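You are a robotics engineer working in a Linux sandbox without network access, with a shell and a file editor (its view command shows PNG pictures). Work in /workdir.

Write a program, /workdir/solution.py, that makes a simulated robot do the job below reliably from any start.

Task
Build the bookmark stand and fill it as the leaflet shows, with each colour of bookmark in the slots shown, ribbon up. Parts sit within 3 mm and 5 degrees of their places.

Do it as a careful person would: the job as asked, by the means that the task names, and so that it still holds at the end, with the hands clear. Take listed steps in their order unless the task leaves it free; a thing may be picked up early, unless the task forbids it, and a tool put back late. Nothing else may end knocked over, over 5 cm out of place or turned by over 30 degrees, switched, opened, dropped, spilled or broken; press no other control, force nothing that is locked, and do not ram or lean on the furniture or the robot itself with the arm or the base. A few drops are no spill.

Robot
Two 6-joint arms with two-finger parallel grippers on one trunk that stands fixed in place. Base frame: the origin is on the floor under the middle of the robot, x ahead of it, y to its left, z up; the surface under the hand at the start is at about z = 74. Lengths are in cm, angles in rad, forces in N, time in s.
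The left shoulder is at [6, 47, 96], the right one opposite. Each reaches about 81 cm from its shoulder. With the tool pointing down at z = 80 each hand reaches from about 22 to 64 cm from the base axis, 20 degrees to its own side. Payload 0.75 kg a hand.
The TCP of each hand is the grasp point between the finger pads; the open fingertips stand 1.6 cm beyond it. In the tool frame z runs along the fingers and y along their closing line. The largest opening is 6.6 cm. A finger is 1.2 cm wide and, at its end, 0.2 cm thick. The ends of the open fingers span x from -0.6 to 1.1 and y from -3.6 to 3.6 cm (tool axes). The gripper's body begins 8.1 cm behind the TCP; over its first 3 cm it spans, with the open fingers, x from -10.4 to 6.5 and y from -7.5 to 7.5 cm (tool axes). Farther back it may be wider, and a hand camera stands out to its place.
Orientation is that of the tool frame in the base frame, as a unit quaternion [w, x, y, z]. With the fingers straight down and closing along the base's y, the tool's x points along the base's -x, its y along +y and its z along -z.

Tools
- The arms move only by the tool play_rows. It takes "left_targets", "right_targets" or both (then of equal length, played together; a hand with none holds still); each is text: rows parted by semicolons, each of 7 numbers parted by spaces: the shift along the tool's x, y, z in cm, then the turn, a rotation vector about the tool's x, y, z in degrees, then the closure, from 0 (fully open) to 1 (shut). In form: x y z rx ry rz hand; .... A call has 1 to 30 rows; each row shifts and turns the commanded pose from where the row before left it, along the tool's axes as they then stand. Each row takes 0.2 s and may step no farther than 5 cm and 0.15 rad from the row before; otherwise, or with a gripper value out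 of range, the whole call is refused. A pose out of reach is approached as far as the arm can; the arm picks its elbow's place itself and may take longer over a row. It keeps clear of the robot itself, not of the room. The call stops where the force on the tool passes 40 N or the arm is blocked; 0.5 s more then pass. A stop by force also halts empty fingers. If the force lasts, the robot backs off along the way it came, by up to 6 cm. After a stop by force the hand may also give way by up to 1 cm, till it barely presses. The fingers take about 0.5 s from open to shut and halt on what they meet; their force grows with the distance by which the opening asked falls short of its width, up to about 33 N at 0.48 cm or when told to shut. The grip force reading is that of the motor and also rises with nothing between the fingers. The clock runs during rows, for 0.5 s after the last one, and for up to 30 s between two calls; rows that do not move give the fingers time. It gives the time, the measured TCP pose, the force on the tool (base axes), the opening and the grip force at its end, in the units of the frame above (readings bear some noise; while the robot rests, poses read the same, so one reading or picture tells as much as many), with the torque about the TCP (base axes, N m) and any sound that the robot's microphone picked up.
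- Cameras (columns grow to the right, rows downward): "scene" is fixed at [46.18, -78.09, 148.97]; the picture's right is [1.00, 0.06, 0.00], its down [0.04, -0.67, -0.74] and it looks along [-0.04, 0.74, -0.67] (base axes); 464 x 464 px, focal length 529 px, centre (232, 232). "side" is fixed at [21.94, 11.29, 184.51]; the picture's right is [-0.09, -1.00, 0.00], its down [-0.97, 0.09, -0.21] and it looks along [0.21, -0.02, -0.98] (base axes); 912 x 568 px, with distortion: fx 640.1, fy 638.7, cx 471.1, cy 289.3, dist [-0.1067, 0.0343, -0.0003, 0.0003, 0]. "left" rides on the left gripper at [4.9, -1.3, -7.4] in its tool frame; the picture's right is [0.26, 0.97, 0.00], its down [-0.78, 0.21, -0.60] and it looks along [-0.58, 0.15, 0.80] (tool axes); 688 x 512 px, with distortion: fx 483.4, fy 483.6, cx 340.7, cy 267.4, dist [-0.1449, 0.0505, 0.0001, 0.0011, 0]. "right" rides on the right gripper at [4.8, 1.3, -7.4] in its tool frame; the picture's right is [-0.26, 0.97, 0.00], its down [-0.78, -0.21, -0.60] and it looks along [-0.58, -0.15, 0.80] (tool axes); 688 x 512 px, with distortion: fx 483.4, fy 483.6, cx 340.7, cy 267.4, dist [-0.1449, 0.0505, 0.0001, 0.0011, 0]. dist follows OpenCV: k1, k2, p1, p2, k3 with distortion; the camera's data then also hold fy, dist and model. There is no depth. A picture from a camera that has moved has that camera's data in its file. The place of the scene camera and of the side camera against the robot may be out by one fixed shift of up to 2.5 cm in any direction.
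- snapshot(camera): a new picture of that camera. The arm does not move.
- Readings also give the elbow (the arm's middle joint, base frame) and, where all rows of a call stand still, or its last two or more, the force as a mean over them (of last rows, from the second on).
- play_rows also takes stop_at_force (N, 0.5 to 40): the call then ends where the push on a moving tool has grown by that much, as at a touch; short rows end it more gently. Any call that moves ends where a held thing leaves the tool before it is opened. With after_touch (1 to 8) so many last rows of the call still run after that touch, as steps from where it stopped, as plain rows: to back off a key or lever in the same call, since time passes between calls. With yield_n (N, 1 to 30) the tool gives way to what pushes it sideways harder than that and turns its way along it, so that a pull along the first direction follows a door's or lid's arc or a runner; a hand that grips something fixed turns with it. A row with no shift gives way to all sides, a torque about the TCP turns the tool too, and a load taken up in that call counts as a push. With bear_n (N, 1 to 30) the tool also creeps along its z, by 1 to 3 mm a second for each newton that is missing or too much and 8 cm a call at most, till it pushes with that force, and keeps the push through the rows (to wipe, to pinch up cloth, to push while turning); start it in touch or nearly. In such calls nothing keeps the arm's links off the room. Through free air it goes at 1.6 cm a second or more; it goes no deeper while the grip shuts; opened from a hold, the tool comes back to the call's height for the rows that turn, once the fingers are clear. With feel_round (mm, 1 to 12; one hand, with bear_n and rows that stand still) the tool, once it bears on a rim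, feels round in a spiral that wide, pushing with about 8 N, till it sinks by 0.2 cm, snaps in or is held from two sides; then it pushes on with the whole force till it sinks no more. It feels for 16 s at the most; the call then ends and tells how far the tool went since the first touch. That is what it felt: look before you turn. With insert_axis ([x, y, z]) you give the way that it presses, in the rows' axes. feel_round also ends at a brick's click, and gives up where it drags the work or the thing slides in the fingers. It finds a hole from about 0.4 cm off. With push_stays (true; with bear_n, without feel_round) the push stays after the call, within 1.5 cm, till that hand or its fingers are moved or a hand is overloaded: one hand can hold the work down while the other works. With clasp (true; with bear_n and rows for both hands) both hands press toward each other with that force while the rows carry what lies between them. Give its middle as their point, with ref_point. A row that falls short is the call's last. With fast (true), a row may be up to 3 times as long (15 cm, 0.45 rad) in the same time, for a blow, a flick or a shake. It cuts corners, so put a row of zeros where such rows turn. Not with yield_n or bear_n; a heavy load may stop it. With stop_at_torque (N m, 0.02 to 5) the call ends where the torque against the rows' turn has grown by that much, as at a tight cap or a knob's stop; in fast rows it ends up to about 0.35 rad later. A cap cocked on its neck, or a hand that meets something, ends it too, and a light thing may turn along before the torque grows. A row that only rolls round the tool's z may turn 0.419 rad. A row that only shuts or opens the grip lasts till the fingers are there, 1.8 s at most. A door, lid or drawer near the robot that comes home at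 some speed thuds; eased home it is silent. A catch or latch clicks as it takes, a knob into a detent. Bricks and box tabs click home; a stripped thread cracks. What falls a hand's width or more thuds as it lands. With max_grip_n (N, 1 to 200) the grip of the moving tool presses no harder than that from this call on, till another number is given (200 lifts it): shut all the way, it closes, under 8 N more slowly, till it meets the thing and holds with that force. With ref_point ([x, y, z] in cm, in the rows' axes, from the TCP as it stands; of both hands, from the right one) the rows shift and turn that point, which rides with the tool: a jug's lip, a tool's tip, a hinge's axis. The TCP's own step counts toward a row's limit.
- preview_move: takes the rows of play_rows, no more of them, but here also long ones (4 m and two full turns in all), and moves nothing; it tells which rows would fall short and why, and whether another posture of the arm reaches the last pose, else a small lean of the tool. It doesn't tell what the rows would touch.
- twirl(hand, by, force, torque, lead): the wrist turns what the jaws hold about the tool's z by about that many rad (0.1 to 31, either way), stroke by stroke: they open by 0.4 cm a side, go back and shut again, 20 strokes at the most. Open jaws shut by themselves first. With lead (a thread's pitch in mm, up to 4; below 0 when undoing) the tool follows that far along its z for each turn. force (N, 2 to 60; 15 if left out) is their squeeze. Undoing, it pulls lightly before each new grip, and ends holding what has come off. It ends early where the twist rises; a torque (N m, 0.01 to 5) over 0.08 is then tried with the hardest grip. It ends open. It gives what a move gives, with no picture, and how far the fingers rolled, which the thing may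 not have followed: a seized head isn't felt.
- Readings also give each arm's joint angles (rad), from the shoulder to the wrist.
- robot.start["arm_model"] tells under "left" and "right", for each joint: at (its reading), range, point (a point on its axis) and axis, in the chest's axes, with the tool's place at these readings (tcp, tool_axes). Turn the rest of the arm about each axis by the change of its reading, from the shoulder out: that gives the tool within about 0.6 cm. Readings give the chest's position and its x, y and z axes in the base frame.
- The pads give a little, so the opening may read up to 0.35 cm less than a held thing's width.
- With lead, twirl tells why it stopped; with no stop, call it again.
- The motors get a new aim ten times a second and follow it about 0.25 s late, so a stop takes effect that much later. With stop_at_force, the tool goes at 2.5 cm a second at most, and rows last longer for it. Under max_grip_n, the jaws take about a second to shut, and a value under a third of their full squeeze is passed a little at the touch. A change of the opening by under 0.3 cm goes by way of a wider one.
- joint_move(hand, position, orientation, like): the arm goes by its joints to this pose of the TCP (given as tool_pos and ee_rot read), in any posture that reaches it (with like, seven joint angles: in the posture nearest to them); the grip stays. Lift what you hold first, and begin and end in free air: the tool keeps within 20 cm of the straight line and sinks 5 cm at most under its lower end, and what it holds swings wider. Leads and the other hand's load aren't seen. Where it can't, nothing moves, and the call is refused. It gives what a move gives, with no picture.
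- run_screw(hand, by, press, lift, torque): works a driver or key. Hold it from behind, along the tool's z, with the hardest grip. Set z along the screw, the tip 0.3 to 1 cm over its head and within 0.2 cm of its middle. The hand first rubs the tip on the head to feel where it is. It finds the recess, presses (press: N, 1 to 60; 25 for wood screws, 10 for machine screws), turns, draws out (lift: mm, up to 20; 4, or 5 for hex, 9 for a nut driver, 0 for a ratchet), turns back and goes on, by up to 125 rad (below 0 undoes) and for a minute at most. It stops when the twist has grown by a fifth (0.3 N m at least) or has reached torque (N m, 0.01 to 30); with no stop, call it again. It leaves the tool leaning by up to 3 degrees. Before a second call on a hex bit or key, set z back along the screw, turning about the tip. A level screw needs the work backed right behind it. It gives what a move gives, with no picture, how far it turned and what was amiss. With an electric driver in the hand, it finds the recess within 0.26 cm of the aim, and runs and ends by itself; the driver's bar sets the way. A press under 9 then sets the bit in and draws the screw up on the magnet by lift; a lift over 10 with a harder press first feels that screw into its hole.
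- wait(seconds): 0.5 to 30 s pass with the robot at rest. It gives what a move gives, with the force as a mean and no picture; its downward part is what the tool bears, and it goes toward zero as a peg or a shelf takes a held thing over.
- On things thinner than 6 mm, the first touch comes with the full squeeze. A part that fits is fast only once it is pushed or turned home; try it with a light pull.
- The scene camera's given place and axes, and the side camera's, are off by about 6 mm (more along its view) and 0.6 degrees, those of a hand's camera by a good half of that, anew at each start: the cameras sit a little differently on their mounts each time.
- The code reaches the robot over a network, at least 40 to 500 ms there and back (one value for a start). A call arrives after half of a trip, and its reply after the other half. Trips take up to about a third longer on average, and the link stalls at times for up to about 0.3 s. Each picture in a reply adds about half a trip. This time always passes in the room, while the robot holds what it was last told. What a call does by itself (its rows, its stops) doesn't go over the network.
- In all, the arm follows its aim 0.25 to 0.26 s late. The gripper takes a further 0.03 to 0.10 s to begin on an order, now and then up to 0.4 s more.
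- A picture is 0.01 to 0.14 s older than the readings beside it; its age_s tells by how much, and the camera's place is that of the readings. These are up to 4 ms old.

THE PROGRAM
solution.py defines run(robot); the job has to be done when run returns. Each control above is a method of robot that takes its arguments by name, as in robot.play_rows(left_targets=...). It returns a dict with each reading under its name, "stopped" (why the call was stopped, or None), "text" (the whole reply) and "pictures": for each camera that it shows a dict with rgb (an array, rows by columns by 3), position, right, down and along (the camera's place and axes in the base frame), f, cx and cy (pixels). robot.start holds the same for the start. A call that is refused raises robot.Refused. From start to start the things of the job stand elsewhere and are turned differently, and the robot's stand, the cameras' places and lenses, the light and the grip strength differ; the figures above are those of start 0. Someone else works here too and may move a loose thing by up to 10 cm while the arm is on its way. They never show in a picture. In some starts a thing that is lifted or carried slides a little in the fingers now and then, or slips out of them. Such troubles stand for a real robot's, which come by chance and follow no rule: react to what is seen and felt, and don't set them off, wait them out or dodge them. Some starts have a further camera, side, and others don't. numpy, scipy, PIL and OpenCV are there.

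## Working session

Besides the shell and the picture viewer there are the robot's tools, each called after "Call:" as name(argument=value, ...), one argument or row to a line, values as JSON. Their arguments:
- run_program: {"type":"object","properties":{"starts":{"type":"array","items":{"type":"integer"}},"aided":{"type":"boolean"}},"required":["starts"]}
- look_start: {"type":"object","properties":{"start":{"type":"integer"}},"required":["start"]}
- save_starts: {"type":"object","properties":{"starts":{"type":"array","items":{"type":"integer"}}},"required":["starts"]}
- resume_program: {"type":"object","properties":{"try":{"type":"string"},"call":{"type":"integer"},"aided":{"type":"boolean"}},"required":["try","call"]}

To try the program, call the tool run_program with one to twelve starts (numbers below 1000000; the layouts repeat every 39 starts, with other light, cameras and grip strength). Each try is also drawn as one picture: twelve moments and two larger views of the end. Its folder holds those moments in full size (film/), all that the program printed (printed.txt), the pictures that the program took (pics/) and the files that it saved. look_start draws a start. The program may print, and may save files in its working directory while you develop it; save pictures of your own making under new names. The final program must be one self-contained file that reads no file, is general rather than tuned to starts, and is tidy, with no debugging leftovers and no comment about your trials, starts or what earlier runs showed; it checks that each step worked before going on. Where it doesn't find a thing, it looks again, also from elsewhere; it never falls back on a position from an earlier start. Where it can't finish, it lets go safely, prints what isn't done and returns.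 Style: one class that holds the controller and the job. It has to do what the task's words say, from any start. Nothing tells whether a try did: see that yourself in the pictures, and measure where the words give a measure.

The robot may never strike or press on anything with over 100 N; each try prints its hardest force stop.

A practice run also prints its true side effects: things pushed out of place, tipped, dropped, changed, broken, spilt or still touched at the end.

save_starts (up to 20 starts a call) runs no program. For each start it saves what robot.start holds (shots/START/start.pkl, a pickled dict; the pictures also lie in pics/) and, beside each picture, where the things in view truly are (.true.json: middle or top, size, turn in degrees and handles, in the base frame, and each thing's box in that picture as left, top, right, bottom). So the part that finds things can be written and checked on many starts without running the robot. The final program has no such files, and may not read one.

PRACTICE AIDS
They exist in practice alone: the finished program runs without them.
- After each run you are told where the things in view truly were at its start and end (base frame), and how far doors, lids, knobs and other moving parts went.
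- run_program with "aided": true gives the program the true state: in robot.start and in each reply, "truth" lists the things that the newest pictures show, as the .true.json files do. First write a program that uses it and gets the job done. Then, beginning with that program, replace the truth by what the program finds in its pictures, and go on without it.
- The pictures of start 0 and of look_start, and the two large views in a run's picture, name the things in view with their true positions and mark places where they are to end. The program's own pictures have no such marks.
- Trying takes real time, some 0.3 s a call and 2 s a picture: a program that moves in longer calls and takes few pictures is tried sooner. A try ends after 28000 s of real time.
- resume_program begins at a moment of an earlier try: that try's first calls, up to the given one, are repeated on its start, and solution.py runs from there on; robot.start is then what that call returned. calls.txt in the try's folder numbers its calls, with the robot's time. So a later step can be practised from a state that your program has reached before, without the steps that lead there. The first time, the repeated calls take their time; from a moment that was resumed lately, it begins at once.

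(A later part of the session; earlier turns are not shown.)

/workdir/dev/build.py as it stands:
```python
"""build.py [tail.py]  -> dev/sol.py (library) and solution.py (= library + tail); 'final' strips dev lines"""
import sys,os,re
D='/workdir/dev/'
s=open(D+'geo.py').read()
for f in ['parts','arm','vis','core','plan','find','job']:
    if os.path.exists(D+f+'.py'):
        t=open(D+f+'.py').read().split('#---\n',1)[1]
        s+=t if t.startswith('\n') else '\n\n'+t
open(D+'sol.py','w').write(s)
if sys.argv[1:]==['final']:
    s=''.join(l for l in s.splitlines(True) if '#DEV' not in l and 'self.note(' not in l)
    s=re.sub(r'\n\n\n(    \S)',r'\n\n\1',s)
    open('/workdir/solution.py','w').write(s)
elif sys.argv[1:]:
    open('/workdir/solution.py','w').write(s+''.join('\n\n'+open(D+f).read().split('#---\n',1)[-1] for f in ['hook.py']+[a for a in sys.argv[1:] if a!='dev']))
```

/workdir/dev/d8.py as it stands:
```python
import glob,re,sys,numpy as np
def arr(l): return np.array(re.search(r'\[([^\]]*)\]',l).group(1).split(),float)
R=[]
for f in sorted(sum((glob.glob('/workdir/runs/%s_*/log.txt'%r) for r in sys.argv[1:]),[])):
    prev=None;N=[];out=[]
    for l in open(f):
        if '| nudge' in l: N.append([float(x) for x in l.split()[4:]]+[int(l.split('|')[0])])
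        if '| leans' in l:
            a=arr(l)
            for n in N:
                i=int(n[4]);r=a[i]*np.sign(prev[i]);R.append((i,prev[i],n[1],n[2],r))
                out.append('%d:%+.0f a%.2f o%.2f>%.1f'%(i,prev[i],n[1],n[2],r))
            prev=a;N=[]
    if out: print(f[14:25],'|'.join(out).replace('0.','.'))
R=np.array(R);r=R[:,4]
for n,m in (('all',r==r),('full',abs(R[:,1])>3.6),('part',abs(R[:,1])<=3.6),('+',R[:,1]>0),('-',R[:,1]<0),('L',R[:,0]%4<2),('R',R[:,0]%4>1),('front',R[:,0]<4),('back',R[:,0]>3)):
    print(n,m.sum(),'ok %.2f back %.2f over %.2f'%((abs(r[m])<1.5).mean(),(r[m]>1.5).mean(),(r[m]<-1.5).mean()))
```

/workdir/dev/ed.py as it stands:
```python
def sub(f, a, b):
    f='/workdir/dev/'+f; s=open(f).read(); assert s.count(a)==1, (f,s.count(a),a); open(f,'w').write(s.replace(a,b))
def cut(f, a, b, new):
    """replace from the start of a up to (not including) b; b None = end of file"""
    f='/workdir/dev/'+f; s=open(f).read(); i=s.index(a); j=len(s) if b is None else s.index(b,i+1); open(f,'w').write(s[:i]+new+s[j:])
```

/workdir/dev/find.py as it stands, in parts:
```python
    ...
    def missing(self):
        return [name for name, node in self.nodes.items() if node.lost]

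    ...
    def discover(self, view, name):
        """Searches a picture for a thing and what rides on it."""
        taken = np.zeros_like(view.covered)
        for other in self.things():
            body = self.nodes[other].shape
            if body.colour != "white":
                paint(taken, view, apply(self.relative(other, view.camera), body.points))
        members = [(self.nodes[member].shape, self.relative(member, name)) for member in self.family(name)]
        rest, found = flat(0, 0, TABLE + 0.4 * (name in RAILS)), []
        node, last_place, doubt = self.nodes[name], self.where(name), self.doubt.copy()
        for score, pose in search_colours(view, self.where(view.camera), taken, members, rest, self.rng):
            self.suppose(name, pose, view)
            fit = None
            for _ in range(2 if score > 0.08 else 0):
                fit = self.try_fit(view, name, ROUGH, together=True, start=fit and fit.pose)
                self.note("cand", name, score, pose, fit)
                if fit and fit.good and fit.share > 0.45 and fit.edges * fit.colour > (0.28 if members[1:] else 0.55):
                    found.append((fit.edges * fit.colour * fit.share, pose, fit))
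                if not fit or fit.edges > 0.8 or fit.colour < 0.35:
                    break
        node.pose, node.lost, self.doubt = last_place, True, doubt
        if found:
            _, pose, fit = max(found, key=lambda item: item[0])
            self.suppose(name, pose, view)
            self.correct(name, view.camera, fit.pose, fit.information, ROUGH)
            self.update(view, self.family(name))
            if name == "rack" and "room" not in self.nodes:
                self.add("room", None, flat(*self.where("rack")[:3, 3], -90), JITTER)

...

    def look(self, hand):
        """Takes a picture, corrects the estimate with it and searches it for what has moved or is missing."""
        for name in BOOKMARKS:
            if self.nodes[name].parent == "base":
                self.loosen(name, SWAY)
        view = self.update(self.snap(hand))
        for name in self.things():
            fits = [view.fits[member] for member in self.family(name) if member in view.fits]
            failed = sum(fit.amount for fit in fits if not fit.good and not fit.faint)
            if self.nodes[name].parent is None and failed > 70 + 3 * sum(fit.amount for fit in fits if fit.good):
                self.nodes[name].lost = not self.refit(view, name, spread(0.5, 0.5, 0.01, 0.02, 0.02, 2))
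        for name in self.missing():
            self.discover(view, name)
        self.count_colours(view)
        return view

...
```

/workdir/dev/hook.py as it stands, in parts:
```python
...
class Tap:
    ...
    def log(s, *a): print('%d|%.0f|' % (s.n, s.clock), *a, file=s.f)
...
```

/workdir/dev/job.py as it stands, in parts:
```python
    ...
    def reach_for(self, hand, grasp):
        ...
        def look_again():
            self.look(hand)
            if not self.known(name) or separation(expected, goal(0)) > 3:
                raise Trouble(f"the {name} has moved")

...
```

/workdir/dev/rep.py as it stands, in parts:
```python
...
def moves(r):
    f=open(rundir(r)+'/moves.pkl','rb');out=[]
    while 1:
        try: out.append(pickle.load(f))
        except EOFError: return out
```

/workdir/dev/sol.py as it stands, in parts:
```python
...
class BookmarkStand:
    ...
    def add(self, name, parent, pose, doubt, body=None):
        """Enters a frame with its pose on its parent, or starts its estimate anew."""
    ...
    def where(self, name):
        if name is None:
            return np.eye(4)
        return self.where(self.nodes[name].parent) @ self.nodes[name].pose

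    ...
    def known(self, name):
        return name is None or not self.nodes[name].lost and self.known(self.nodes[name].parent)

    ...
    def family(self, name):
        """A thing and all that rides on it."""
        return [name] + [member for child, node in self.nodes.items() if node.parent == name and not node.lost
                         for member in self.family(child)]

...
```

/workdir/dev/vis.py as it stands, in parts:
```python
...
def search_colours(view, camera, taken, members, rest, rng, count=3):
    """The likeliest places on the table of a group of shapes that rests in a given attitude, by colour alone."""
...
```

Call:
run_program(
  starts=[23,25,27,28,29,30,31,32],
  aided=true,
)

```text
start 23: the program ran to its end; ended at 1104 s after 642 calls; force stops 0; side effects: none; picture: runs/027_start23/film.png
truly, at the start (base frame, cm): bookmark stand base middle [36.1, -1.9, 74.7], turned 1.0 degrees; stepped side middle [58.9, 39.7, 80.1], turned -90.0 degrees; stepped side middle [58.9, 25.3, 80.1], turned -90.0 degrees; slotted rail middle [36.4, 22.8, 75.1], turned -90.0 degrees; slotted rail middle [45.7, 32.5, 75.9], turned -90.0 degrees; pink sign middle [50.3, 32.5, 76.8], turned -90.0 degrees; blue back board middle [54.5, 32.5, 77.6], turned -90.0 degrees; green bookmark middle [53.2, -29.9, 82.7], turned -90.0 degrees; pink bookmark middle [44.2, -35.7, 82.7], turned -90.0 degrees; yellow bookmark middle [43.8, -18.3, 82.7], turned -90.0 degrees; blue bookmark middle [52.8, -24.1, 82.7], turned -90.0 degrees; yellow bookmark middle [53.2, -35.7, 82.7], turned -90.0 degrees; blue bookmark middle [44.2, -29.9, 82.7], turned -90.0 degrees; green bookmark middle [44.2, -24.1, 82.7], turned -90.0 degrees; pink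 bookmark middle [53.2, -18.3, 82.7], turned -90.0 degrees; wood parts board middle [49.5, 32.5, 75.9], turned -90.0 degrees
truly, at the end (base frame, cm): bookmark stand base middle [28.9, 3.8, 74.7], turned -90.0 degrees; stepped side middle [29.0, -7.4, 77.7], turned 0.0 degrees; stepped side middle [28.9, 15.0, 77.7], turned 0.0 degrees; slotted rail middle [32.4, 3.8, 80.5], turned -90.0 degrees; slotted rail middle [26.8, 3.8, 77.3], turned -90.0 degrees; pink sign middle [23.6, 3.8, 77.6], turned -90.0 degrees; blue back board middle [34.3, 3.8, 81.4], turned -90.0 degrees; green bookmark middle [32.4, 1.3, 87.8], turned -89.0 degrees; pink bookmark middle [27.0, 6.4, 84.6], turned -90.0 degrees; yellow bookmark middle [27.0, 1.3, 84.6], turned -90.0 degrees; blue bookmark middle [32.6, 6.3, 87.8], turned -90.0 degrees; yellow bookmark middle [32.4, 11.5, 87.8], turned -89.0 degrees; blue bookmark middle [27.4, -3.9, 84.6], turned -90.0 degrees; green bookmark middle [26.6, 11.4, 84.6], turned -90.0 degrees; pink bookmark middle [32.2, -4.0, 87.8], turned -90.0 degrees; bookmark holder middle [48.5, -27.0, 75.6], turned -90.0 degrees
The stand is built and filled.

start 25: the program ran to its end; ended at 1234 s after 760 calls; force stops 0; side effects: none; picture: runs/027_start25/film.png
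truly, at the start (base frame, cm): bookmark stand base middle [49.3, 6.7, 74.7], turned -99.0 degrees; stepped side middle [58.9, 44.7, 80.1], turned -90.0 degrees; stepped side middle [58.9, 30.3, 80.1], turned -90.0 degrees; slotted rail middle [42.7, 38.9, 75.9], turned 100.0 degrees; slotted rail middle [32.9, 30.5, 75.1], turned -91.0 degrees; pink sign middle [50.3, 37.5, 76.8], turned -90.0 degrees; blue back board middle [54.5, 37.5, 77.6], turned -90.0 degrees; green bookmark middle [53.6, -25.2, 82.7], turned -88.0 degrees; pink bookmark middle [44.8, -31.4, 82.7], turned -88.0 degrees; yellow bookmark middle [43.8, -14.0, 82.7], turned -88.0 degrees; blue bookmark middle [53.0, -19.4, 82.7], turned -88.0 degrees; yellow bookmark middle [53.8, -31.0, 82.7], turned -88.0 degrees; blue bookmark middle [44.6, -25.6, 82.7], turned -88.0 degrees; green bookmark middle [44.3, -19.8, 82.7], turned -88.0 degrees; pink bookmark middle [53.1, -13.6, 82.7], turned -88.0 degrees; wood parts board middle [49.5, 37.5, 75.9], turned -90.0 degrees
truly, at the end (base frame, cm): bookmark stand base middle [29.2, 3.7, 74.7], turned -89.0 degrees; stepped side middle [29.4, -7.5, 77.7], turned 1.0 degrees; stepped side middle [29.0, 14.9, 77.7], turned 1.0 degrees; slotted rail middle [32.7, 3.7, 80.5], turned 91.0 degrees; slotted rail middle [27.0, 3.7, 77.3], turned -89.0 degrees; pink sign middle [23.8, 3.5, 77.6], turned -89.0 degrees; blue back board middle [34.6, 3.8, 81.4], turned -89.0 degrees; green bookmark middle [32.7, 1.2, 87.8], turned 91.0 degrees; pink bookmark middle [27.0, 6.2, 84.6], turned 91.0 degrees; yellow bookmark middle [27.2, 1.2, 84.6], turned 91.0 degrees; blue bookmark middle [32.8, 6.4, 87.8], turned 91.0 degrees; yellow bookmark middle [33.0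, 11.5, 87.8], turned 91.0 degrees; blue bookmark middle [27.1, -3.9, 84.6], turned 91.0 degrees; green bookmark middle [27.1, 11.4, 84.6], turned 91.0 degrees; pink bookmark middle [33.0, -4.0, 87.8], turned 91.0 degrees; wood parts board middle [49.6, 37.5, 75.9], turned -90.0 degrees
The stand is built and filled.

start 27: the program ran to its end; ended at 1294 s after 607 calls; force stops 0; side effects: none; picture: runs/027_start27/film.png
truly, at the start (base frame, cm): bookmark stand base middle [38.8, 0.2, 74.7], turned 157.0 degrees; stepped side middle [58.9, 39.7, 80.1], turned -90.0 degrees; stepped side middle [58.9, 25.3, 80.1], turned -90.0 degrees; slotted rail middle [38.8, 37.3, 75.9], turned 98.0 degrees; slotted rail middle [45.6, 35.5, 75.9], turned 88.0 degrees; pink sign middle [50.3, 32.5, 76.8], turned -90.0 degrees; blue back board middle [54.5, 32.5, 77.6], turned -90.0 degrees; green bookmark middle [53.3, -29.4, 82.7], turned -88.0 degrees; pink bookmark middle [44.5, -35.5, 82.7], turned -88.0 degrees; yellow bookmark middle [43.7, -18.1, 82.7], turned -88.0 degrees; blue bookmark middle [52.8, -23.7, 82.7], turned -88.0 degrees; yellow bookmark middle [53.5, -35.2, 82.7], turned -88.0 degrees; blue bookmark middle [44.3, -29.7, 82.7], turned -88.0 degrees; green bookmark middle [44.2, -23.9, 82.7], turned -88.0 degrees; pink bookmark middle [53.0, -17.8, 82.7], turned -88.0 degrees; wood parts board middle [49.5, 32.5, 75.9], turned -90.0 degrees
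truly, at the end (base frame, cm): bookmark stand base middle [29.1, 4.4, 74.7], turned 91.0 degrees; stepped side middle [29.4, -6.8, 77.7], turned 1.0 degrees; stepped side middle [28.8, 15.6, 77.7], turned 1.0 degrees; slotted rail middle [26.9, 4.4, 77.3], turned 91.0 degrees; slotted rail middle [32.6, 4.5, 80.5], turned 91.0 degrees; pink sign middle [23.7, 4.2, 77.6], turned -89.0 degrees; blue back board middle [34.5, 4.5, 81.4], turned -89.0 degrees; green bookmark middle [32.8, 2.1, 87.8], turned 91.0 degrees; pink bookmark middle [27.1, 6.9, 84.6], turned 91.0 degrees; yellow bookmark middle [26.8, 1.9, 84.6], turned 91.0 degrees; blue bookmark middle [32.5, 7.1, 87.8], turned 92.0 degrees; yellow bookmark middle [32.2, 12.2, 87.8], turned 91.0 degrees; blue bookmark middle [27.3, -3.2, 84.6], turned 91.0 degrees; green bookmark middle [26.6, 12.1, 84.6], turned 92.0 degrees; pink bookmark middle [32.6, -3.0, 87.8], turned 91.0 degrees; bookmark holder middle [48.6, -26.7, 75.6], turned -88.0 degrees
The stand is built and filled.

start 28: the program ran to its end; ended at 233 s after 195 calls; force stops 0; side effects: none; picture: runs/027_start28/film.png
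truly, at the start (base frame, cm): bookmark stand base middle [41.3, -7.5, 74.7], turned -25.0 degrees; stepped side middle [59.0, 32.5, 80.1], turned -91.0 degrees; stepped side middle [58.8, 18.1, 80.1], turned -91.0 degrees; slotted rail middle [39.1, 34.1, 75.9], turned -81.0 degrees; slotted rail middle [45.7, 25.5, 75.9], turned -91.0 degrees; pink sign middle [50.3, 25.4, 76.8], turned -91.0 degrees; blue back board middle [54.5, 25.3, 77.6], turned -91.0 degrees; green bookmark middle [53.4, -40.8, 82.7], turned -87.0 degrees; pink bookmark middle [44.7, -47.1, 82.7], turned -87.0 degrees; yellow bookmark middle [43.4, -29.8, 82.7], turned -87.0 degrees; blue bookmark middle [52.7, -35.0, 82.7], turned -87.0 degrees; yellow bookmark middle [53.7, -46.6, 82.7], turned -87.0 degrees; blue bookmark middle [44.4, -41.3, 82.7], turned -87.0 degrees; green bookmark middle [44.0, -35.5, 82.7], turned -87.0 degrees; pink bookmark middle [52.7, -29.2, 82.7], turned -87.0 degrees; wood parts board middle [49.5, 25.4, 75.9], turned -91.0 degrees
truly, at the end (base frame, cm): bookmark stand base middle [43.9, -0.5, 74.7], turned -14.0 degrees; stepped side middle [59.0, 32.5, 80.1], turned -91.0 degrees; stepped side middle [58.8, 18.1, 80.1], turned -91.0 degrees; slotted rail middle [39.1, 34.1, 75.9], turned -81.0 degrees; slotted rail middle [45.7, 25.5, 75.9], turned -91.0 degrees; pink sign middle [50.3, 25.4, 76.8], turned -91.0 degrees; blue back board middle [54.5, 25.3, 77.6], turned -91.0 degrees; green bookmark middle [53.4, -40.8, 82.7], turned -87.0 degrees; pink bookmark middle [44.7, -47.1, 82.7], turned -87.0 degrees; yellow bookmark middle [43.4, -29.8, 82.7], turned -87.0 degrees; blue bookmark middle [52.7, -35.0, 82.7], turned -87.0 degrees; yellow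 bookmark middle [53.7, -46.6, 82.7], turned -87.0 degrees; blue bookmark middle [44.4, -41.3, 82.7], turned -87.0 degrees; green bookmark middle [44.0, -35.5, 82.7], turned -87.0 degrees; pink bookmark middle [52.7, -29.2, 82.7], turned -87.0 degrees; bookmark holder middle [48.6, -38.2, 75.6], turned -87.0 degrees
Trouble: the fingers missed the base.
Trouble: the fingers missed the base.
Trouble: the fingers missed the base.
Trouble: the fingers missed the base.
Trouble: the fingers missed the base.
Trouble: the fingers missed the base.
Not in place: right side, left side, back board, back rail, front rail, sign, green bookmark of the front row, pink bookmark of the front row, yellow bookmark of the front row, blue bookmark of the front row, yellow bookmark of the back row, blue bookmark of the back row, green bookmark of the back row, pink bookmark of the back row.

start 29: the program ran to its end; ended at 1128 s after 658 calls; force stops 0; side effects: none; picture: runs/027_start29/film.png
truly, at the start (base frame, cm): bookmark stand base middle [44.6, -0.2, 74.7], turned 164.0 degrees; stepped side middle [63.9, 34.7, 80.1], turned -90.0 degrees; stepped side middle [63.9, 20.3, 80.1], turned -90.0 degrees; slotted rail middle [44.4, 33.8, 75.9], turned -81.0 degrees; slotted rail middle [50.7, 27.5, 75.9], turned -90.0 degrees; pink sign middle [55.3, 27.5, 76.8], turned -90.0 degrees; blue back board middle [59.5, 27.5, 77.6], turned -90.0 degrees; green bookmark middle [58.5, -37.5, 82.7], turned -88.0 degrees; pink bookmark middle [49.6, -43.5, 82.7], turned -88.0 degrees; yellow bookmark middle [48.9, -26.2, 82.7], turned -88.0 degrees; blue bookmark middle [58.0, -31.7, 82.7], turned -88.0 degrees; yellow bookmark middle [58.6, -43.3, 82.7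], turned -88.0 degrees; blue bookmark middle [49.5, -37.7, 82.7], turned -88.0 degrees; green bookmark middle [49.3, -31.9, 82.7], turned -88.0 degrees; pink bookmark middle [58.2, -25.9, 82.7], turned -88.0 degrees; wood parts board middle [54.5, 27.5, 75.9], turned -90.0 degrees
truly, at the end (base frame, cm): bookmark stand base middle [29.9, 4.4, 74.7], turned 92.0 degrees; stepped side middle [30.3, -6.8, 77.7], turned 2.0 degrees; stepped side middle [29.6, 15.6, 77.7], turned 2.0 degrees; slotted rail middle [33.4, 4.5, 80.5], turned 92.0 degrees; slotted rail middle [27.8, 4.4, 77.3], turned -88.0 degrees; pink sign middle [24.5, 4.2, 77.6], turned -88.0 degrees; blue back board middle [35.3, 4.6, 81.4], turned -88.0 degrees; green bookmark middle [33.5, 2.0, 87.8], turned -88.0 degrees; pink bookmark middle [27.5, 6.9, 84.6], turned -88.0 degrees; yellow bookmark middle [27.9, 1.9, 84.6], turned -89.0 degrees; blue bookmark middle [33.1, 7.1, 87.8], turned -88.0 degrees; yellow bookmark middle [32.9, 12.2, 87.8], turned -88.0 degrees; blue bookmark middle [27.8, -3.2, 84.6], turned -88.0 degrees; green bookmark middle [27.4, 12.1, 84.6], turned -88.0 degrees; pink bookmark middle [33.0, -3.1, 87.8], turned -88.0 degrees; bookmark holder middle [53.8, -34.7, 75.6], turned -88.0 degrees
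The stand is built and filled.

start 30: the program ran to its end; ended at 978 s after 512 calls; force stops 0; side effects: none; picture: runs/027_start30/film.png
truly, at the start (base frame, cm): bookmark stand base middle [50.7, 5.0, 74.7], turned -96.0 degrees; stepped side middle [58.9, 44.7, 80.1], turned -90.0 degrees; stepped side middle [58.9, 30.3, 80.1], turned -90.0 degrees; slotted rail middle [30.0, 30.4, 75.1], turned 74.0 degrees; slotted rail middle [41.3, 35.9, 75.9], turned 81.0 degrees; pink sign middle [50.3, 37.5, 76.8], turned -90.0 degrees; blue back board middle [54.5, 37.5, 77.6], turned -90.0 degrees; green bookmark middle [53.5, -26.7, 82.7], turned -84.0 degrees; pink bookmark middle [45.2, -33.5, 82.7], turned -84.0 degrees; yellow bookmark middle [43.0, -16.2, 82.7], turned -84.0 degrees; blue bookmark middle [52.6, -21.0, 82.7], turned -84.0 degrees; yellow bookmark middle [54.2, -32.5, 82.7], turned -84.0 degrees; blue bookmark middle [44.6, -27.7, 82.7], turned -84.0 degrees; green bookmark middle [44.0, -22.0, 82.7], turned -84.0 degrees; pink bookmark middle [52.3, -15.2, 82.7], turned -84.0 degrees; wood parts board middle [49.5, 37.5, 75.9], turned -90.0 degrees
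truly, at the end (base frame, cm): bookmark stand base middle [29.6, 3.7, 74.7], turned -89.0 degrees; stepped side middle [29.8, -7.5, 77.7], turned 1.0 degrees; stepped side middle [29.4, 14.9, 77.7], turned 1.0 degrees; slotted rail middle [27.4, 3.7, 77.3], turned 91.0 degrees; slotted rail middle [33.1, 3.8, 80.5], turned -89.0 degrees; pink sign middle [24.3, 3.6, 77.6], turned -89.0 degrees; blue back board middle [35.0, 3.7, 81.4], turned -89.0 degrees; green bookmark middle [33.3, 1.3, 87.8], turned 91.0 degrees; pink bookmark middle [27.2, 6.3, 84.6], turned 91.0 degrees; yellow bookmark middle [27.6, 1.1, 84.6], turned 91.0 degrees; blue bookmark middle [33.0, 6.4, 87.8], turned 91.0 degrees; yellow bookmark middle [32.9, 11.4, 87.8], turned 91.0 degrees; blue bookmark middle [27.7, -4.0, 84.6], turned 91.0 degrees; green bookmark middle [27.4, 11.4, 84.6], turned 91.0 degrees; pink bookmark middle [33.2, -3.9, 87.8], turned 92.0 degrees; wood parts board middle [49.5, 37.5, 75.9], turned -90.0 degrees
Trouble: the rail 2 has moved.
The stand is built and filled.

start 31: the program ran to its end; ended at 1549 s after 890 calls; force stops 0; side effects: none; picture: runs/027_start31/film.png
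truly, at the start (base frame, cm): bookmark stand base middle [52.8, 1.6, 74.7], turned -98.0 degrees; stepped side middle [58.9, 39.7, 80.1], turned -90.0 degrees; stepped side middle [58.9, 25.3, 80.1], turned -90.0 degrees; slotted rail middle [31.9, 6.8, 75.1], turned 109.0 degrees; slotted rail middle [35.0, 36.8, 75.6], turned -62.0 degrees; pink sign middle [50.3, 32.5, 76.8], turned -90.0 degrees; blue back board middle [54.5, 32.5, 77.6], turned -90.0 degrees; green bookmark middle [53.2, -29.9, 82.7], turned -90.0 degrees; pink bookmark middle [44.2, -35.7, 82.7], turned -90.0 degrees; yellow bookmark middle [43.9, -18.3, 82.7], turned -90.0 degrees; blue bookmark middle [52.9, -24.1, 82.7], turned -90.0 degrees; yellow bookmark middle [53.2, -35.7, 82.7], turned -90.0 degrees; blue bookmark middle [44.2, -29.9, 82.7], turned -90.0 degrees; green bookmark middle [44.2, -24.1, 82.7], turned -90.0 degrees; pink bookmark middle [53.2, -18.3, 82.7], turned -90.0 degrees; wood parts board middle [49.5, 32.5, 75.9], turned -90.0 degrees
truly, at the end (base frame, cm): bookmark stand base middle [29.5, 4.1, 74.7], turned -88.0 degrees; stepped side middle [29.8, -7.1, 77.7], turned 2.0 degrees; stepped side middle [29.1, 15.3, 77.7], turned 2.0 degrees; slotted rail middle [27.3, 4.0, 77.3], turned 92.0 degrees; slotted rail middle [32.8, 4.2, 80.5], turned -88.0 degrees; pink sign middle [24.1, 3.9, 77.6], turned -88.0 degrees; blue back board middle [34.8, 4.3, 81.4], turned -88.0 degrees; green bookmark middle [33.1, 1.6, 87.8], turned -88.0 degrees; pink bookmark middle [27.2, 6.5, 84.6], turned -89.0 degrees; yellow bookmark middle [27.2, 1.4, 84.6], turned -88.0 degrees; blue bookmark middle [33.3, 6.7, 87.8], turned -88.0 degrees; yellow bookmark middle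 [32.6, 11.9, 87.8], turned -88.0 degrees; blue bookmark middle [27.3, -3.6, 84.6], turned -88.0 degrees; green bookmark middle [27.0, 11.7, 84.6], turned -88.0 degrees; pink bookmark middle [32.9, -3.5, 87.8], turned -88.0 degrees; bookmark holder middle [48.5, -27.0, 75.6], turned -90.0 degrees
The stand is built and filled.

start 32: the program ran to its end; ended at 1332 s after 787 calls; force stops 0; side effects: none; picture: runs/027_start32/film.png
truly, at the start (base frame, cm): bookmark stand base middle [51.9, -6.4, 74.7], turned -162.0 degrees; stepped side middle [63.9, 34.7, 80.1], turned -90.0 degrees; stepped side middle [63.9, 20.3, 80.1], turned -90.0 degrees; slotted rail middle [45.3, 27.5, 75.9], turned -90.0 degrees; slotted rail middle [38.0, 29.6, 75.1], turned 77.0 degrees; pink sign middle [55.3, 27.5, 76.8], turned -90.0 degrees; blue back board middle [59.5, 27.5, 77.6], turned -90.0 degrees; green bookmark middle [58.4, -38.2, 82.7], turned -89.0 degrees; pink bookmark middle [49.5, -44.2, 82.7], turned -89.0 degrees; yellow bookmark middle [48.8, -26.8, 82.7], turned -89.0 degrees; blue bookmark middle [57.9, -32.4, 82.7], turned -89.0 degrees; yellow bookmark middle [58.5, -44.0, 82.7], turned -89.0 degrees; blue bookmark middle [49.4, -38.4, 82.7], turned -89.0 degrees; green bookmark middle [49.2, -32.6, 82.7], turned -89.0 degrees; pink bookmark middle [58.1, -26.6, 82.7], turned -89.0 degrees
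truly, at the end (base frame, cm): bookmark stand base middle [29.3, 3.9, 74.7], turned -92.0 degrees; stepped side middle [29.0, -7.3, 77.7], turned -2.0 degrees; stepped side middle [29.7, 15.1, 77.7], turned -2.0 degrees; slotted rail middle [27.2, 4.0, 77.3], turned 88.0 degrees; slotted rail middle [32.7, 3.8, 80.5], turned -92.0 degrees; pink sign middle [24.0, 4.1, 77.6], turned -91.0 degrees; blue back board middle [34.7, 3.8, 81.4], turned -92.0 degrees; green bookmark middle [32.5, 1.2, 87.8], turned 88.0 degrees; pink bookmark middle [27.0, 6.4, 84.6], turned 88.0 degrees; yellow bookmark middle [26.5, 1.5, 84.6], turned 88.0 degrees; blue bookmark middle [32.7, 6.4, 87.8], turned 88.0 degrees; yellow bookmark middle [32.8, 11.5, 87.8], turned 88.0 degrees; blue bookmark middle [27.1, -3.7, 84.6], turned 88.0 degrees; green bookmark middle [27.2, 11.7, 84.6], turned 88.0 degrees; pink bookmark middle [32.4, -3.8, 87.8], turned 88.0 degrees; bookmark holder middle [53.6, -35.4, 75.6], turned -89.0 degrees
Trouble: the bookmark 6 does not go in.
The stand is built and filled.
```

```bash
cd /workdir/dev; python3 build.py final; cp ../solution.py keep_final_027.py; ./sm 027 150; python3 d8.py 027 | tail -9; ./lg 027_28 | head -60 | cut -c1-150
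```

```text
== 23 placed 15 1 642|1104| END real 1262 cpu 81
529 leans [-1.64 -4.84 -4.74 -.02 .55 -4.58 .25 5.1]
588 leans [1.63 .83 .63 -.29 .09 1.32 -.28 -1.]
604 leans [3.98 .88 .7 -.19 -.02 1.37 -.29 -.98]
621 leans [3.4 .96 .72 -.25 -.07 1.45 .86 -1.02]
== 25 placed 15 1 760|1234| END real 1415 cpu 93
588 leans [3.56 -4.98 3.32 -.09 -2.39 -5.01 -.01 -4.28]
655 leans [3.34 1.72 -1.45 -.19 -3.42 -4.89 -.31 1.4]
697 leans [-1.42 4.23 -1.62 -.17 1.87 1.35 -.19 1.32]
732 leans [-1.65 -1.08 1.08 -.11 4.27 1.39 -.26 1.28]
== 27 placed 14 1 607|1294| END real 1440 cpu 75
458 leans [3.57 -4.92 .89 -2.03 1.29 .35 -2.44 1.47]
504 leans [-.73 1.4 1.46 2.08 1.5 .52 -3.39 1.97]
539 leans [-.69 1.57 1.88 -1.19 1.52 .48 1.25 -.84]
577 leans [-1.03 -1.6 -1.27 -1.61 -.8 .24 1.01 -.9]
== 28 placed 0 1 195|233| END real 274 cpu 17
39 TROUBLE the fingers missed the base
69 TROUBLE the fingers missed the base
100 TROUBLE the fingers missed the base
131 TROUBLE the fingers missed the base
162 TROUBLE the fingers missed the base
191 TROUBLE the fingers missed the base
== 29 placed 16 1 658|1128| END real 1242 cpu 73
449 leans [5.21 -3.41 .1 1.6 2.38 -4.12 .17 -2.47]
513 leans [-1.52 1.99 .12 3.52 -3.04 1.56 -.2 -3.57]
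583 leans [1.62 -.94 .15 -2.3 1.41 5.07 .06 1.48]
618 leans [-.69 -.97 .17 1.53 1.52 -.7 .07 1.53]
== 30 placed 17 1 512|978| END real 1083 cpu 70
142 TROUBLE the rail 2 has moved
436 leans [2.51 -1.27 -2.41 .84 -.27 -.25 3.07 .13]
478 leans [1.5 -1.28 .85 .77 -.1 .03 -1.56 .32]
493 leans [1.75 -1.34 .94 .9 -.01 .07 1.42 .17]
508 leans [1.18 -1.35 .93 .82 .04 .12 1.39 .18]
== 31 placed 15 1 890|1548| END real 1748 cpu 103
673 leans [1.38 .01 -1.69 4.57 4.16 2.86 4.42 2.06]
746 leans [2.54 -.11 1.56 -.8 3.56 4.48 -2.32 4.7]
820 leans [4.76 .02 -1.43 -1.1 -.21 -3.02 -4.87 -.96]
861 leans [4.8 .04 -1.46 -1.3 -.11 4.52 .55 -.98]
== 32 placed 14 1 787|1332| END real 1595 cpu 94
480 TROUBLE the bookmark 6 does not go in
627 leans [4.93 4.87 5. -1.24 4.78 -4.86 -.79 4.99]
692 leans [-.76 -.79 -4.14 -1.76 -1.14 1.53 -.78 4.27]
742 leans [-.74 -.97 1.94 1.23 -1.18 -1.01 -.65 3.35]
766 leans [-.71 -1.12 4.2 1.25 -1.2 -1. -.88 -.5]
all 77 ok 0.47 back 0.26 over 0.26
full 29 ok 0.52 back 0.21 over 0.28
part 48 ok 0.44 back 0.29 over 0.25
+ 46 ok 0.48 back 0.33 over 0.17
- 31 ok 0.45 back 0.16 over 0.39
L 43 ok 0.42 back 0.28 over 0.28
R 34 ok 0.53 back 0.24 over 0.24
front 40 ok 0.47 back 0.20 over 0.30
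back 37 ok 0.46 back 0.32 over 0.22
2 STEP sort_bookmarks
12 colours 0 [2 0 3 1 1 3 0 2] [.85 .83 .92 .93 .93 .93 .92 .91]
12 STEP bring_base
12 slide left 1.088 0 .988
19 at grasp [.15 -.19 -.89 .63 .45 .13]
24 at grasp [.13 -.03 -.89 .15 .4 -.1]
31 at grasp [.08 -.38 -.97 .59 .4 -.03]
37 width .0 [.3 -.44 -.97 .78 .43 -.21]
39 TROUBLE the fingers missed the base
41 slide left 1.088 0 1.028
48 at grasp [.06 -.23 -.94 .41 .3 -.06]
54 at grasp [.25 -.32 -1. .8 .55 .08]
61 at grasp [.11 -.21 -.91 .32 .04 -.04]
67 width .0 [.13 -.41 -1.18 .37 .07 -.27]
69 TROUBLE the fingers missed the base
71 slide left 1.088 0 1.032
81 at grasp [.08 -.08 -.9 .47 .28 -.02]
88 at grasp [.08 -.07 -.96 .37 .21 -.03]
92 at grasp [.2 -.19 -.85 .42 .33 .16]
98 width .0 [.24 -.44 -.99 .94 .88 -.18]
100 TROUBLE the fingers missed the base
102 slide left 1.088 0 1.039
112 at grasp [.1 -.08 -.92 .38 .23 -.01]
116 at grasp [.19 -.16 -.87 .43 .34 -.04]
123 at grasp [.22 -.33 -.93 .46 .49 -.37]
129 width .0 [.1 -.43 -.93 .62 .29 -.52]
131 TROUBLE the fingers missed the base
133 slide left 1.088 0 1.043
142 at grasp [.14 -.19 -.95 .7 .36 -.23]
149 at grasp [.17 -0. -.85 .46 .29 .12]
154 at grasp [-.01 -.19 -.9 .16 .11 -.07]
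160 width .0 [.23 -.44 -.96 .67 .65 -.12]
162 TROUBLE the fingers missed the base
164 slide left 1.088 0 1.044
171 at grasp [.2 -.18 -.99 .62 .47 -.03]
178 at grasp [.07 -.02 -.88 .45 .33 .2]
183 at grasp [.07 -.22 -.91 .22 .14 -.19]
189 width .0 [.19 -.39 -.91 .74 .69 -.41]
191 TROUBLE the fingers missed the base
191 STEP retire
195 DONE ['right side', 'left side', 'back board', 'back rail', 'front rail', 'sign', 'green bookmark of the front row', 'pink bookmark of the front r
195 END real 274 cpu 17
```

```bash
cd /workdir/dev; grep SEE /workdir/runs/027_start28/log.txt | awk -F'|' '$1<=60' | grep -o "^[0-9]*|\|!*base [^;]*" | tr '\n' ' '; OMP_NUM_THREADS=1 K=0.8 python3 rep.py 027_28:14 21 27 50 | cut -c1-250; python3 - <<'E'
from rep import *
print()
for m in moves('027_28'):
    if 12<=m['n']<=38: print(m['n'],m['F'],m['o'],m['by'][-3:],len(m['c']))
E
```

```text
5| 5| 5| 5| 8| 8| 10| 10| base 0.77/0.65/0.95/147/0.9(0.3 0.2 0.0 y1 t0/0) 12| base 0.65/0.50/0.97/25/1.1(-0.0 0.1 0.0 y0 t0/0) 14| base 0.75/0.67/0.84/55/1.1(0.0 0.1 0.0 y0 t0/0) 16| !base 0.04/0.06/0.49/58/0.6(-2.8 -6.9 0.0 y-11 t0/0) 21| !base 0.09/0.12/0.47/46/1.5(-2.8 -6.9 0.0 y-11 t0/0) 26| !base 0.09/0.12/0.51/43/0.5(-2.8 -6.9 0.0 y-11 t0/0) 33| !base 0.11/0.14/0.46/47/1.1(-2.8 -6.9 0.0 y-11 t0/0) 43| !base 0.12/0.14/0.58/53/0.8(-2.8 -6.9 0.0 y-11 t0/0) 45| !base 0.08/0.10/0.55/60/0.9(-2.8 -6.9 0.0 y-11 t0/0) 50| !base 0.13/0.16/0.50/44/0.8(-2.8 -6.9 0.0 y-11 t0/0) 56| !base 0.08/0.12/0.55/47/1.0(-2.8 -6.9 0.0 y-11 t0/0) 
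12 [-3.7, 6.1, 2.0] 6.59 ['travel', 'glide', 'follow'] 19
14 [-2.0, 3.1, 1.9] 6.59 ['reach_for', 'move', 'follow'] 9
16 [3.1, -6.7, -0.9] 2.15 ['bring_base', 'reach_for', 'grip'] 3
17 [-4.1, 8.7, 1.7] 2.15 ['reach_for', 'move', 'follow'] 3
18 [0.6, -1.4, 12.7] 2.07 ['reach_for', 'move', 'follow'] 4
19 [0.7, -2.3, -3.9] 2.15 ['reach_for', 'move', 'follow'] 3
21 [-1.4, 3.3, 1.9] 2.15 ['reach_for', 'move', 'follow'] 3
22 [-4.9, 9.6, 1.8] 2.15 ['bring_base', 'reach_for', 'settle'] 2
23 [-2.7, 5.1, 10.9] 2.07 ['reach_for', 'move', 'follow'] 3
24 [0.9, -1.5, -4.0] 2.15 ['reach_for', 'move', 'follow'] 3
26 [-4.2, 8.7, 1.9] 2.15 ['reach_for', 'move', 'follow'] 3
27 [-0.7, 1.4, 0.9] 2.15 ['bring_base', 'reach_for', 'settle'] 2
28 [-0.2, -0.7, 1.3] 2.15 ['bring_base', 'reach_for', 'settle'] 2
29 [0.8, -0.8, 0.8] 2.15 ['bring_base', 'reach_for', 'settle'] 2
30 [1.2, -0.5, 14.4] 2.04 ['reach_for', 'move', 'follow'] 4
31 [0.3, -0.4, -3.1] 2.15 ['reach_for', 'move', 'follow'] 3
33 [0.9, -0.2, 2.1] 2.15 ['bring_base', 'reach_for', 'settle'] 2
34 [-5.5, 10.9, 10.0] 2.07 ['bring_base', 'reach_for', 'settle'] 2
35 [-2.2, 3.3, 17.4] 2.04 ['bring_base', 'reach_for', 'settle'] 2
36 [-2.9, 5.1, -1.1] 0.0 ['bring_base', 'reach_for', 'grip'] 3
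37 [-3.6, 6.0, -0.1] 2.11 ['bring_base', 'reach_for', 'grip'] 3
38 [1.6, -3.1, -3.4] 2.11 ['reach_for', 'move', 'follow'] 3
```

View /workdir/my/m.jpg

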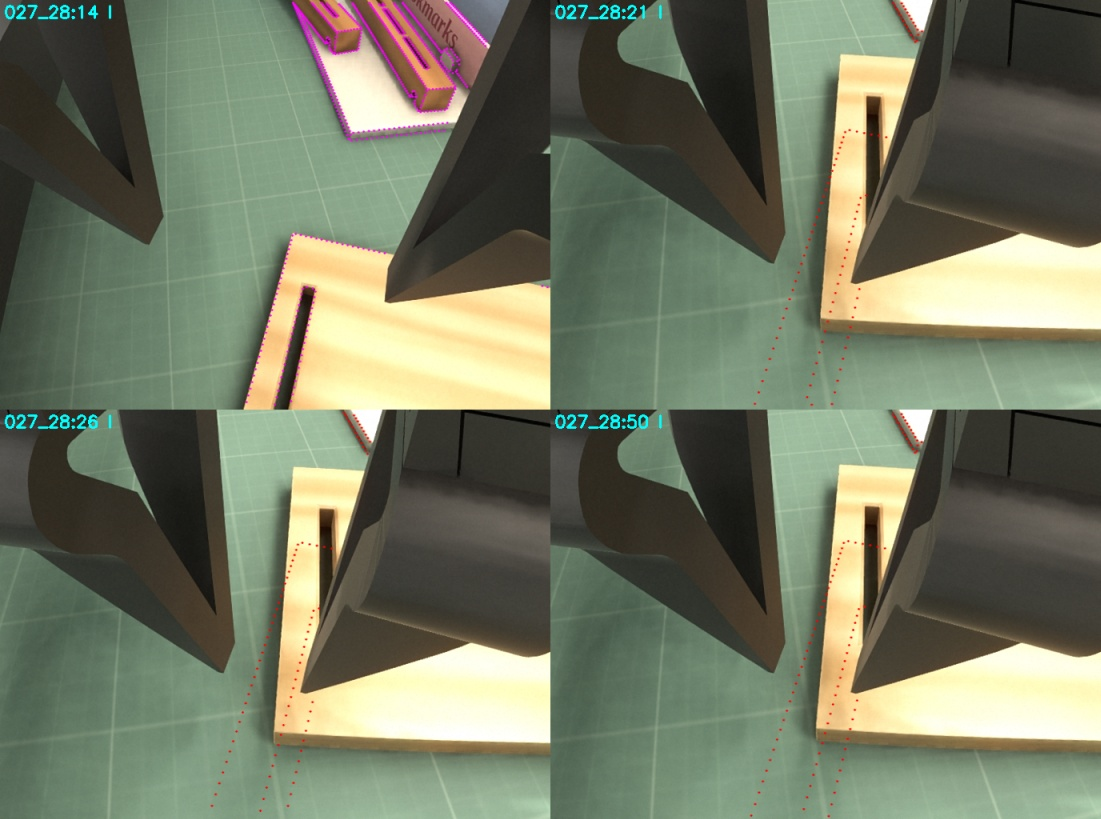

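```bash
cd /workdir/dev; cat > d11.py <<'E'
import glob,re,sys
out=[]
for f in sorted(sum((glob.glob('/workdir/runs/%s_*/log.txt'%r) for r in sys.argv[1:]),[])):
    cur=None;placed=set()
    for l in open(f):
        m=re.search(r'\| grasp (\w+(?: \d(?= )| board)?)',l)
        if m: cur=m.group(1).replace('bookmark ','bm');last=cur
        if '| slide' in l: cur='base'
        if 'at grasp' in l or 'TROUBLE' in l: cur=None
        if 'PLACED' in l: placed.add(last)
        if cur and ' SEE ' in l:
            F=[(a,n,float(e),float(am),t) for a,n,e,am,t in re.findall(r'(!?)([a-z][a-z ]*\d?) (\d\.\d\d)/[\d.]+/[\d.]+/(\d+)/[\d.]+(\([^)]*\))?',l.split(' SEE ')[1][2:])]
            fam=[cur] if cur[:4] in('rail','base') else ['holder']+['bm%d'%i for i in range(1,9)] if cur[:2]=='bm' else ['rack','side 1','side 2','sign','back board']
            F=[x for x in F if x[1] in fam and x[1] not in placed]
            bad=sum(x[3] for x in F if x[0] and x[1] not in('rack','holder'));badw=sum(x[3] for x in F if x[0] and x[1] in('rack','holder'));good=sum(x[3] for x in F if not x[0])
            out.append((f[14:25],l.split('|')[0],cur,good,bad,badw))
print(len(out))
for o in out:
    if o[4]>o[3] or o[3]<25: print(*o)
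E
python3 d11.py 020 024 027
```

```text
427
020_start46 18 base 0 0 0
020_start47 143 rail 2 0 152.0 0
020_start48 240 bm5 0 0 0
024_start16 14 base 0 0 0
024_start16 147 rail 1 0 128.0 0
024_start19 203 rail 1 0 117.0 0
024_start19 224 rail 1 0 107.0 0
027_start28 16 base 0 58.0 0
027_start28 43 base 0 53.0 0
027_start28 45 base 0 60.0 0
027_start28 73 base 0 55.0 0
027_start28 75 base 0 60.0 0
027_start28 104 base 0 54.0 0
027_start28 106 base 0 59.0 0
027_start28 135 base 0 53.0 0
027_start28 137 base 0 59.0 0
027_start28 166 base 0 54.0 0
027_start28 168 base 0 58.0 0
027_start30 142 rail 2 0 125.0 0
027_start30 233 bm5 0 0 0
```

```bash
cd /workdir/dev; grep "^233|" /workdir/runs/027_start30/log.txt | cut -c1-200; python3 - <<'E'
from ed import *
sub('find.py','''    def look(self, hand):
        """Takes a picture, corrects the estimate with it and searches it for what has moved or is missing."""
''','''    def look(self, hand, sought=None):
        """Takes a picture, corrects the estimate with it and searches it for what has moved or is missing.

        A thing counts as moved if much of its outline is amiss; the one sought, unless most of it is in place.
        """
''')
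sub('find.py','''            failed = sum(fit.amount for fit in fits if not fit.good and not fit.faint)
            if self.nodes[name].parent is None and failed > 70 + 3 * sum(fit.amount for fit in fits if fit.good):
''','''            found = sum(fit.amount for fit in fits if fit.good)
            amiss = sum(fit.amount for fit in fits if not fit.good and not fit.faint)
            if self.nodes[name].parent is None and amiss >= (found if sought in self.family(name) else 70 + 3 * found):
''')
sub('job.py','''            self.look(hand)
            if not self.known(name) or''','''            self.look(hand, name)
            if not self.known(name) or''')
sub('find.py','''        for score, pose in search_colours(view, self.where(view.camera), taken, members, rest, self.rng):
''','''        candidates = search_colours(view, self.where(view.camera), taken, members, rest, self.rng)
        for score, pose in candidates + [(float(last_place[2, 3] > 0), last_place)]:
''')
E
sed -n 219,277p vis.py
```

```text
233|406| SEE r holder 0.68/0.60/0.84/188/1.5(0.0 0.2 -0.0 y1 t0/0); base 0.59/0.43/0.89/51/1.2(0.0 0.1 0.0 y0 t0/0); !side 1 0.39/0.24/0.88/114/1.6(0.1 0.1 0.1 y0 t0/0); bm3 0.68/0.52/0.91/112/2.1(0.0
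233|406| refit base [-0.08 -0.26  0.02 -0.13  0.03  0.21] 0.792 0.761
233|406| SEE r base 0.75/0.62/0.91/50/0.2(-0.2 0.1 0.0 y0 t0/0); side 1 0.76/0.66/0.87/114/0.4(-0.2 0.2 0.1 y0 t0/0); rail 1 0.88/0.77/0.58/50/0.3(-0.3 0.2 0.1 y0 t0/1); back board 0.87/0.66/0.51/32/0
def surface_points(body, count, rng):
    """Random points on the faces of a shape's boxes, the underside left out."""
    size = body.high - body.low
    area = (size.prod(1)[:, None] / size * (2, 2, 1)).ravel()
    box, axis = np.divmod(rng.choice(len(area), count, p=area / area.sum()), 3)
    where = rng.uniform(0.04, 0.96, (count, 3))
    where[np.arange(count), axis] = np.where(axis == 2, 1, rng.integers(2, size=count))
    return body.low[box] + where * size[box]


def paint(mask, view, corners):
    """Marks the outline of a convex solid, given in the camera's axes."""
    if (corners[:, 2] > 1).all():
        cv2.fillConvexPoly(mask, cv2.convexHull(project(view, corners).astype(np.int32)), 1)


def search_colours(view, camera, taken, members, rest, rng, count=3):
    """The likeliest places on the table of a group of shapes that rests in a given attitude, by colour alone."""
    patches = [(body.colour, apply(rest @ local, surface_points(body, 16 if index else 90, rng)))
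               for index, (body, local) in enumerate(members)]
    corners = apply(rest, members[0][0].points)
    low, high = corners.min(0), corners.max(0)
    ring = rng.uniform(-1, 1, (40, 2))
    ring[np.arange(40), np.arange(40) % 2] = np.where(np.arange(40) % 4 < 2, 1, -1)
    ring = np.c_[(low + high)[:2] / 2 + ring * ((high - low)[:2] / 2 + 2), np.full(40, low[2] + 0.5)]
    chroma, free = view.chroma[::2, ::2], (view.covered | taken)[::2, ::2] == 0
    like = {colour: likeness(chroma, colour) for colour in {"mat"} | {colour for colour, _ in patches}}
    strange = 1 - np.max([like[colour] for colour, _ in patches], 0)
    layers = [((like[colour] * (1 - like["mat"]) - 0.7 * like["mat"] - 0.25 * strange) * free, points)
              for colour, points in patches]
    layers.append((-like[patches[0][0]] * free, ring))

    def look_up(image, points):
        pixels = project(view, apply(inv(camera), points))
        return pick(image, pixels / 2) * in_picture(view, pixels)

    def score(spots):
        rotations, shifts = turn("z", spots[:, 2:]).transpose(0, 2, 1), (spots * (1, 1, 0))[:, None]
        own, *riders, around = (look_up(image, points @ rotations + shifts).mean(1) for image, points in layers)
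        riders = np.mean(riders or [own], 0)
        return 0.15 * (own + riders) + 0.7 * np.minimum(own, riders) + around

    spots = rng.uniform((18, -60, -180), (68, 65, 180), (40000, 3))
    anchors = rng.choice(patches[0][1], len(spots))
    anchors = np.einsum("nij,nj->ni", turn("z", spots[:, 2:]), anchors) + spots * (1, 1, 0)
    lure = 1e-6 + np.maximum(look_up(layers[0][0], anchors), 0).astype(float)
    spots = spots[rng.choice(len(spots), 2000, p=lure / lure.sum())] + rng.normal(size=(2000, 3)) * (1, 1, 10)
    marks = score(spots)
    found = []
    for _ in range(count):
        best = spots[np.argmax(marks)]
        for step in (3, 2, 1.2, 0.6, 0.3):
            draws = np.vstack([best, best + step * rng.normal(size=(120, 3)) * (1, 1, 3)])
            scores = score(draws)
            best = draws[np.argmax(scores)]
        found.append((scores.max(), flat(best[0], best[1], 0, best[2]) @ rest))
        for spot in (best, spots[np.argmax(marks)]):
            marks[(norm(spots[:, :2] - spot[:2], axis=1) < 3) & (np.abs(wrap(spots[:, 2] - spot[2])) < 25)] = -np.inf
    return sorted(found, key=lambda item: -item[0])
```

```bash
cd /workdir/dev; cat >> d8.py <<'E'
for lo,hi in ((-1,-.32),(-.32,-.26),(-.26,-.2),(-.2,-.14),(-.14,-.08),(-.08,1)):
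    m=(R[:,2]>lo)&(R[:,2]<=hi)
    for k,q in (('full',abs(R[:,1])>3.9),('part',abs(R[:,1])<=3.9)): print(lo,hi,k,' '.join('%.1f'%x for x in sorted(r[m&q])))
E
python3 d8.py 027 | tail -12; python3 d8.py 024 | tail -6
```

```text
-1 -0.32 full -1.7 -1.5 -1.5 -1.4 -1.1 -1.0 -0.8
-1 -0.32 part -4.5 -1.9 -1.6 -1.4 -1.4 -1.4 -1.2 -0.8 -0.8 -0.7
-0.32 -0.26 full -0.6
-0.32 -0.26 part -2.0 -1.6 -1.5 -1.4 -0.9 -0.7
-0.26 -0.2 full -3.0 -1.9 -1.4 -1.3 -0.8 3.4 3.6
-0.26 -0.2 part -2.1 -1.6 -1.5 -1.2 -1.1 -1.0 -0.5 1.2 4.0 4.5 4.8
-0.2 -0.14 full -1.1 -1.0 -0.7 -0.6 4.3
-0.2 -0.14 part -1.6 -1.4 -1.3 -1.2 3.4 4.2
-0.14 -0.08 full -2.3 -1.6 -1.4 -0.8 4.8 4.9
-0.14 -0.08 part -3.0 -2.3 -0.8 -0.2 3.3 3.4 3.5 3.6 4.2 4.3 4.7 4.9
-0.08 1 full -4.1 -0.8 3.4
-0.08 1 part -1.6 1.5 5.1
-0.2 -0.14 full -2.0 -1.4 -0.9 -0.3 4.0
-0.2 -0.14 part -3.4
-0.14 -0.08 full -2.4 -1.5 -1.1 -0.7 -0.6 -0.2 3.1 3.8 4.7 4.7 6.0
-0.14 -0.08 part -3.1 -2.3 -1.4 -1.1 -1.0 -0.7 -0.3 3.4 4.2 4.4
-0.08 1 full -4.6 -4.4 -2.2 -1.6 -1.2 -1.1 -1.1 -0.9 -0.9 0.3 1.2 1.2 2.1 3.1 3.5 4.0 4.0 4.1 4.2 4.2 4.7 4.7 4.7 4.8 4.8 4.8 4.8 4.8 4.8 4.9 4.9 4.9
-0.08 1 part -4.4 -2.4 -1.7 -1.3 -1.1 -1.1 -0.6 -0.0 -0.0 0.6 3.6 3.6 4.5 4.5 4.6 4.8 4.9
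```

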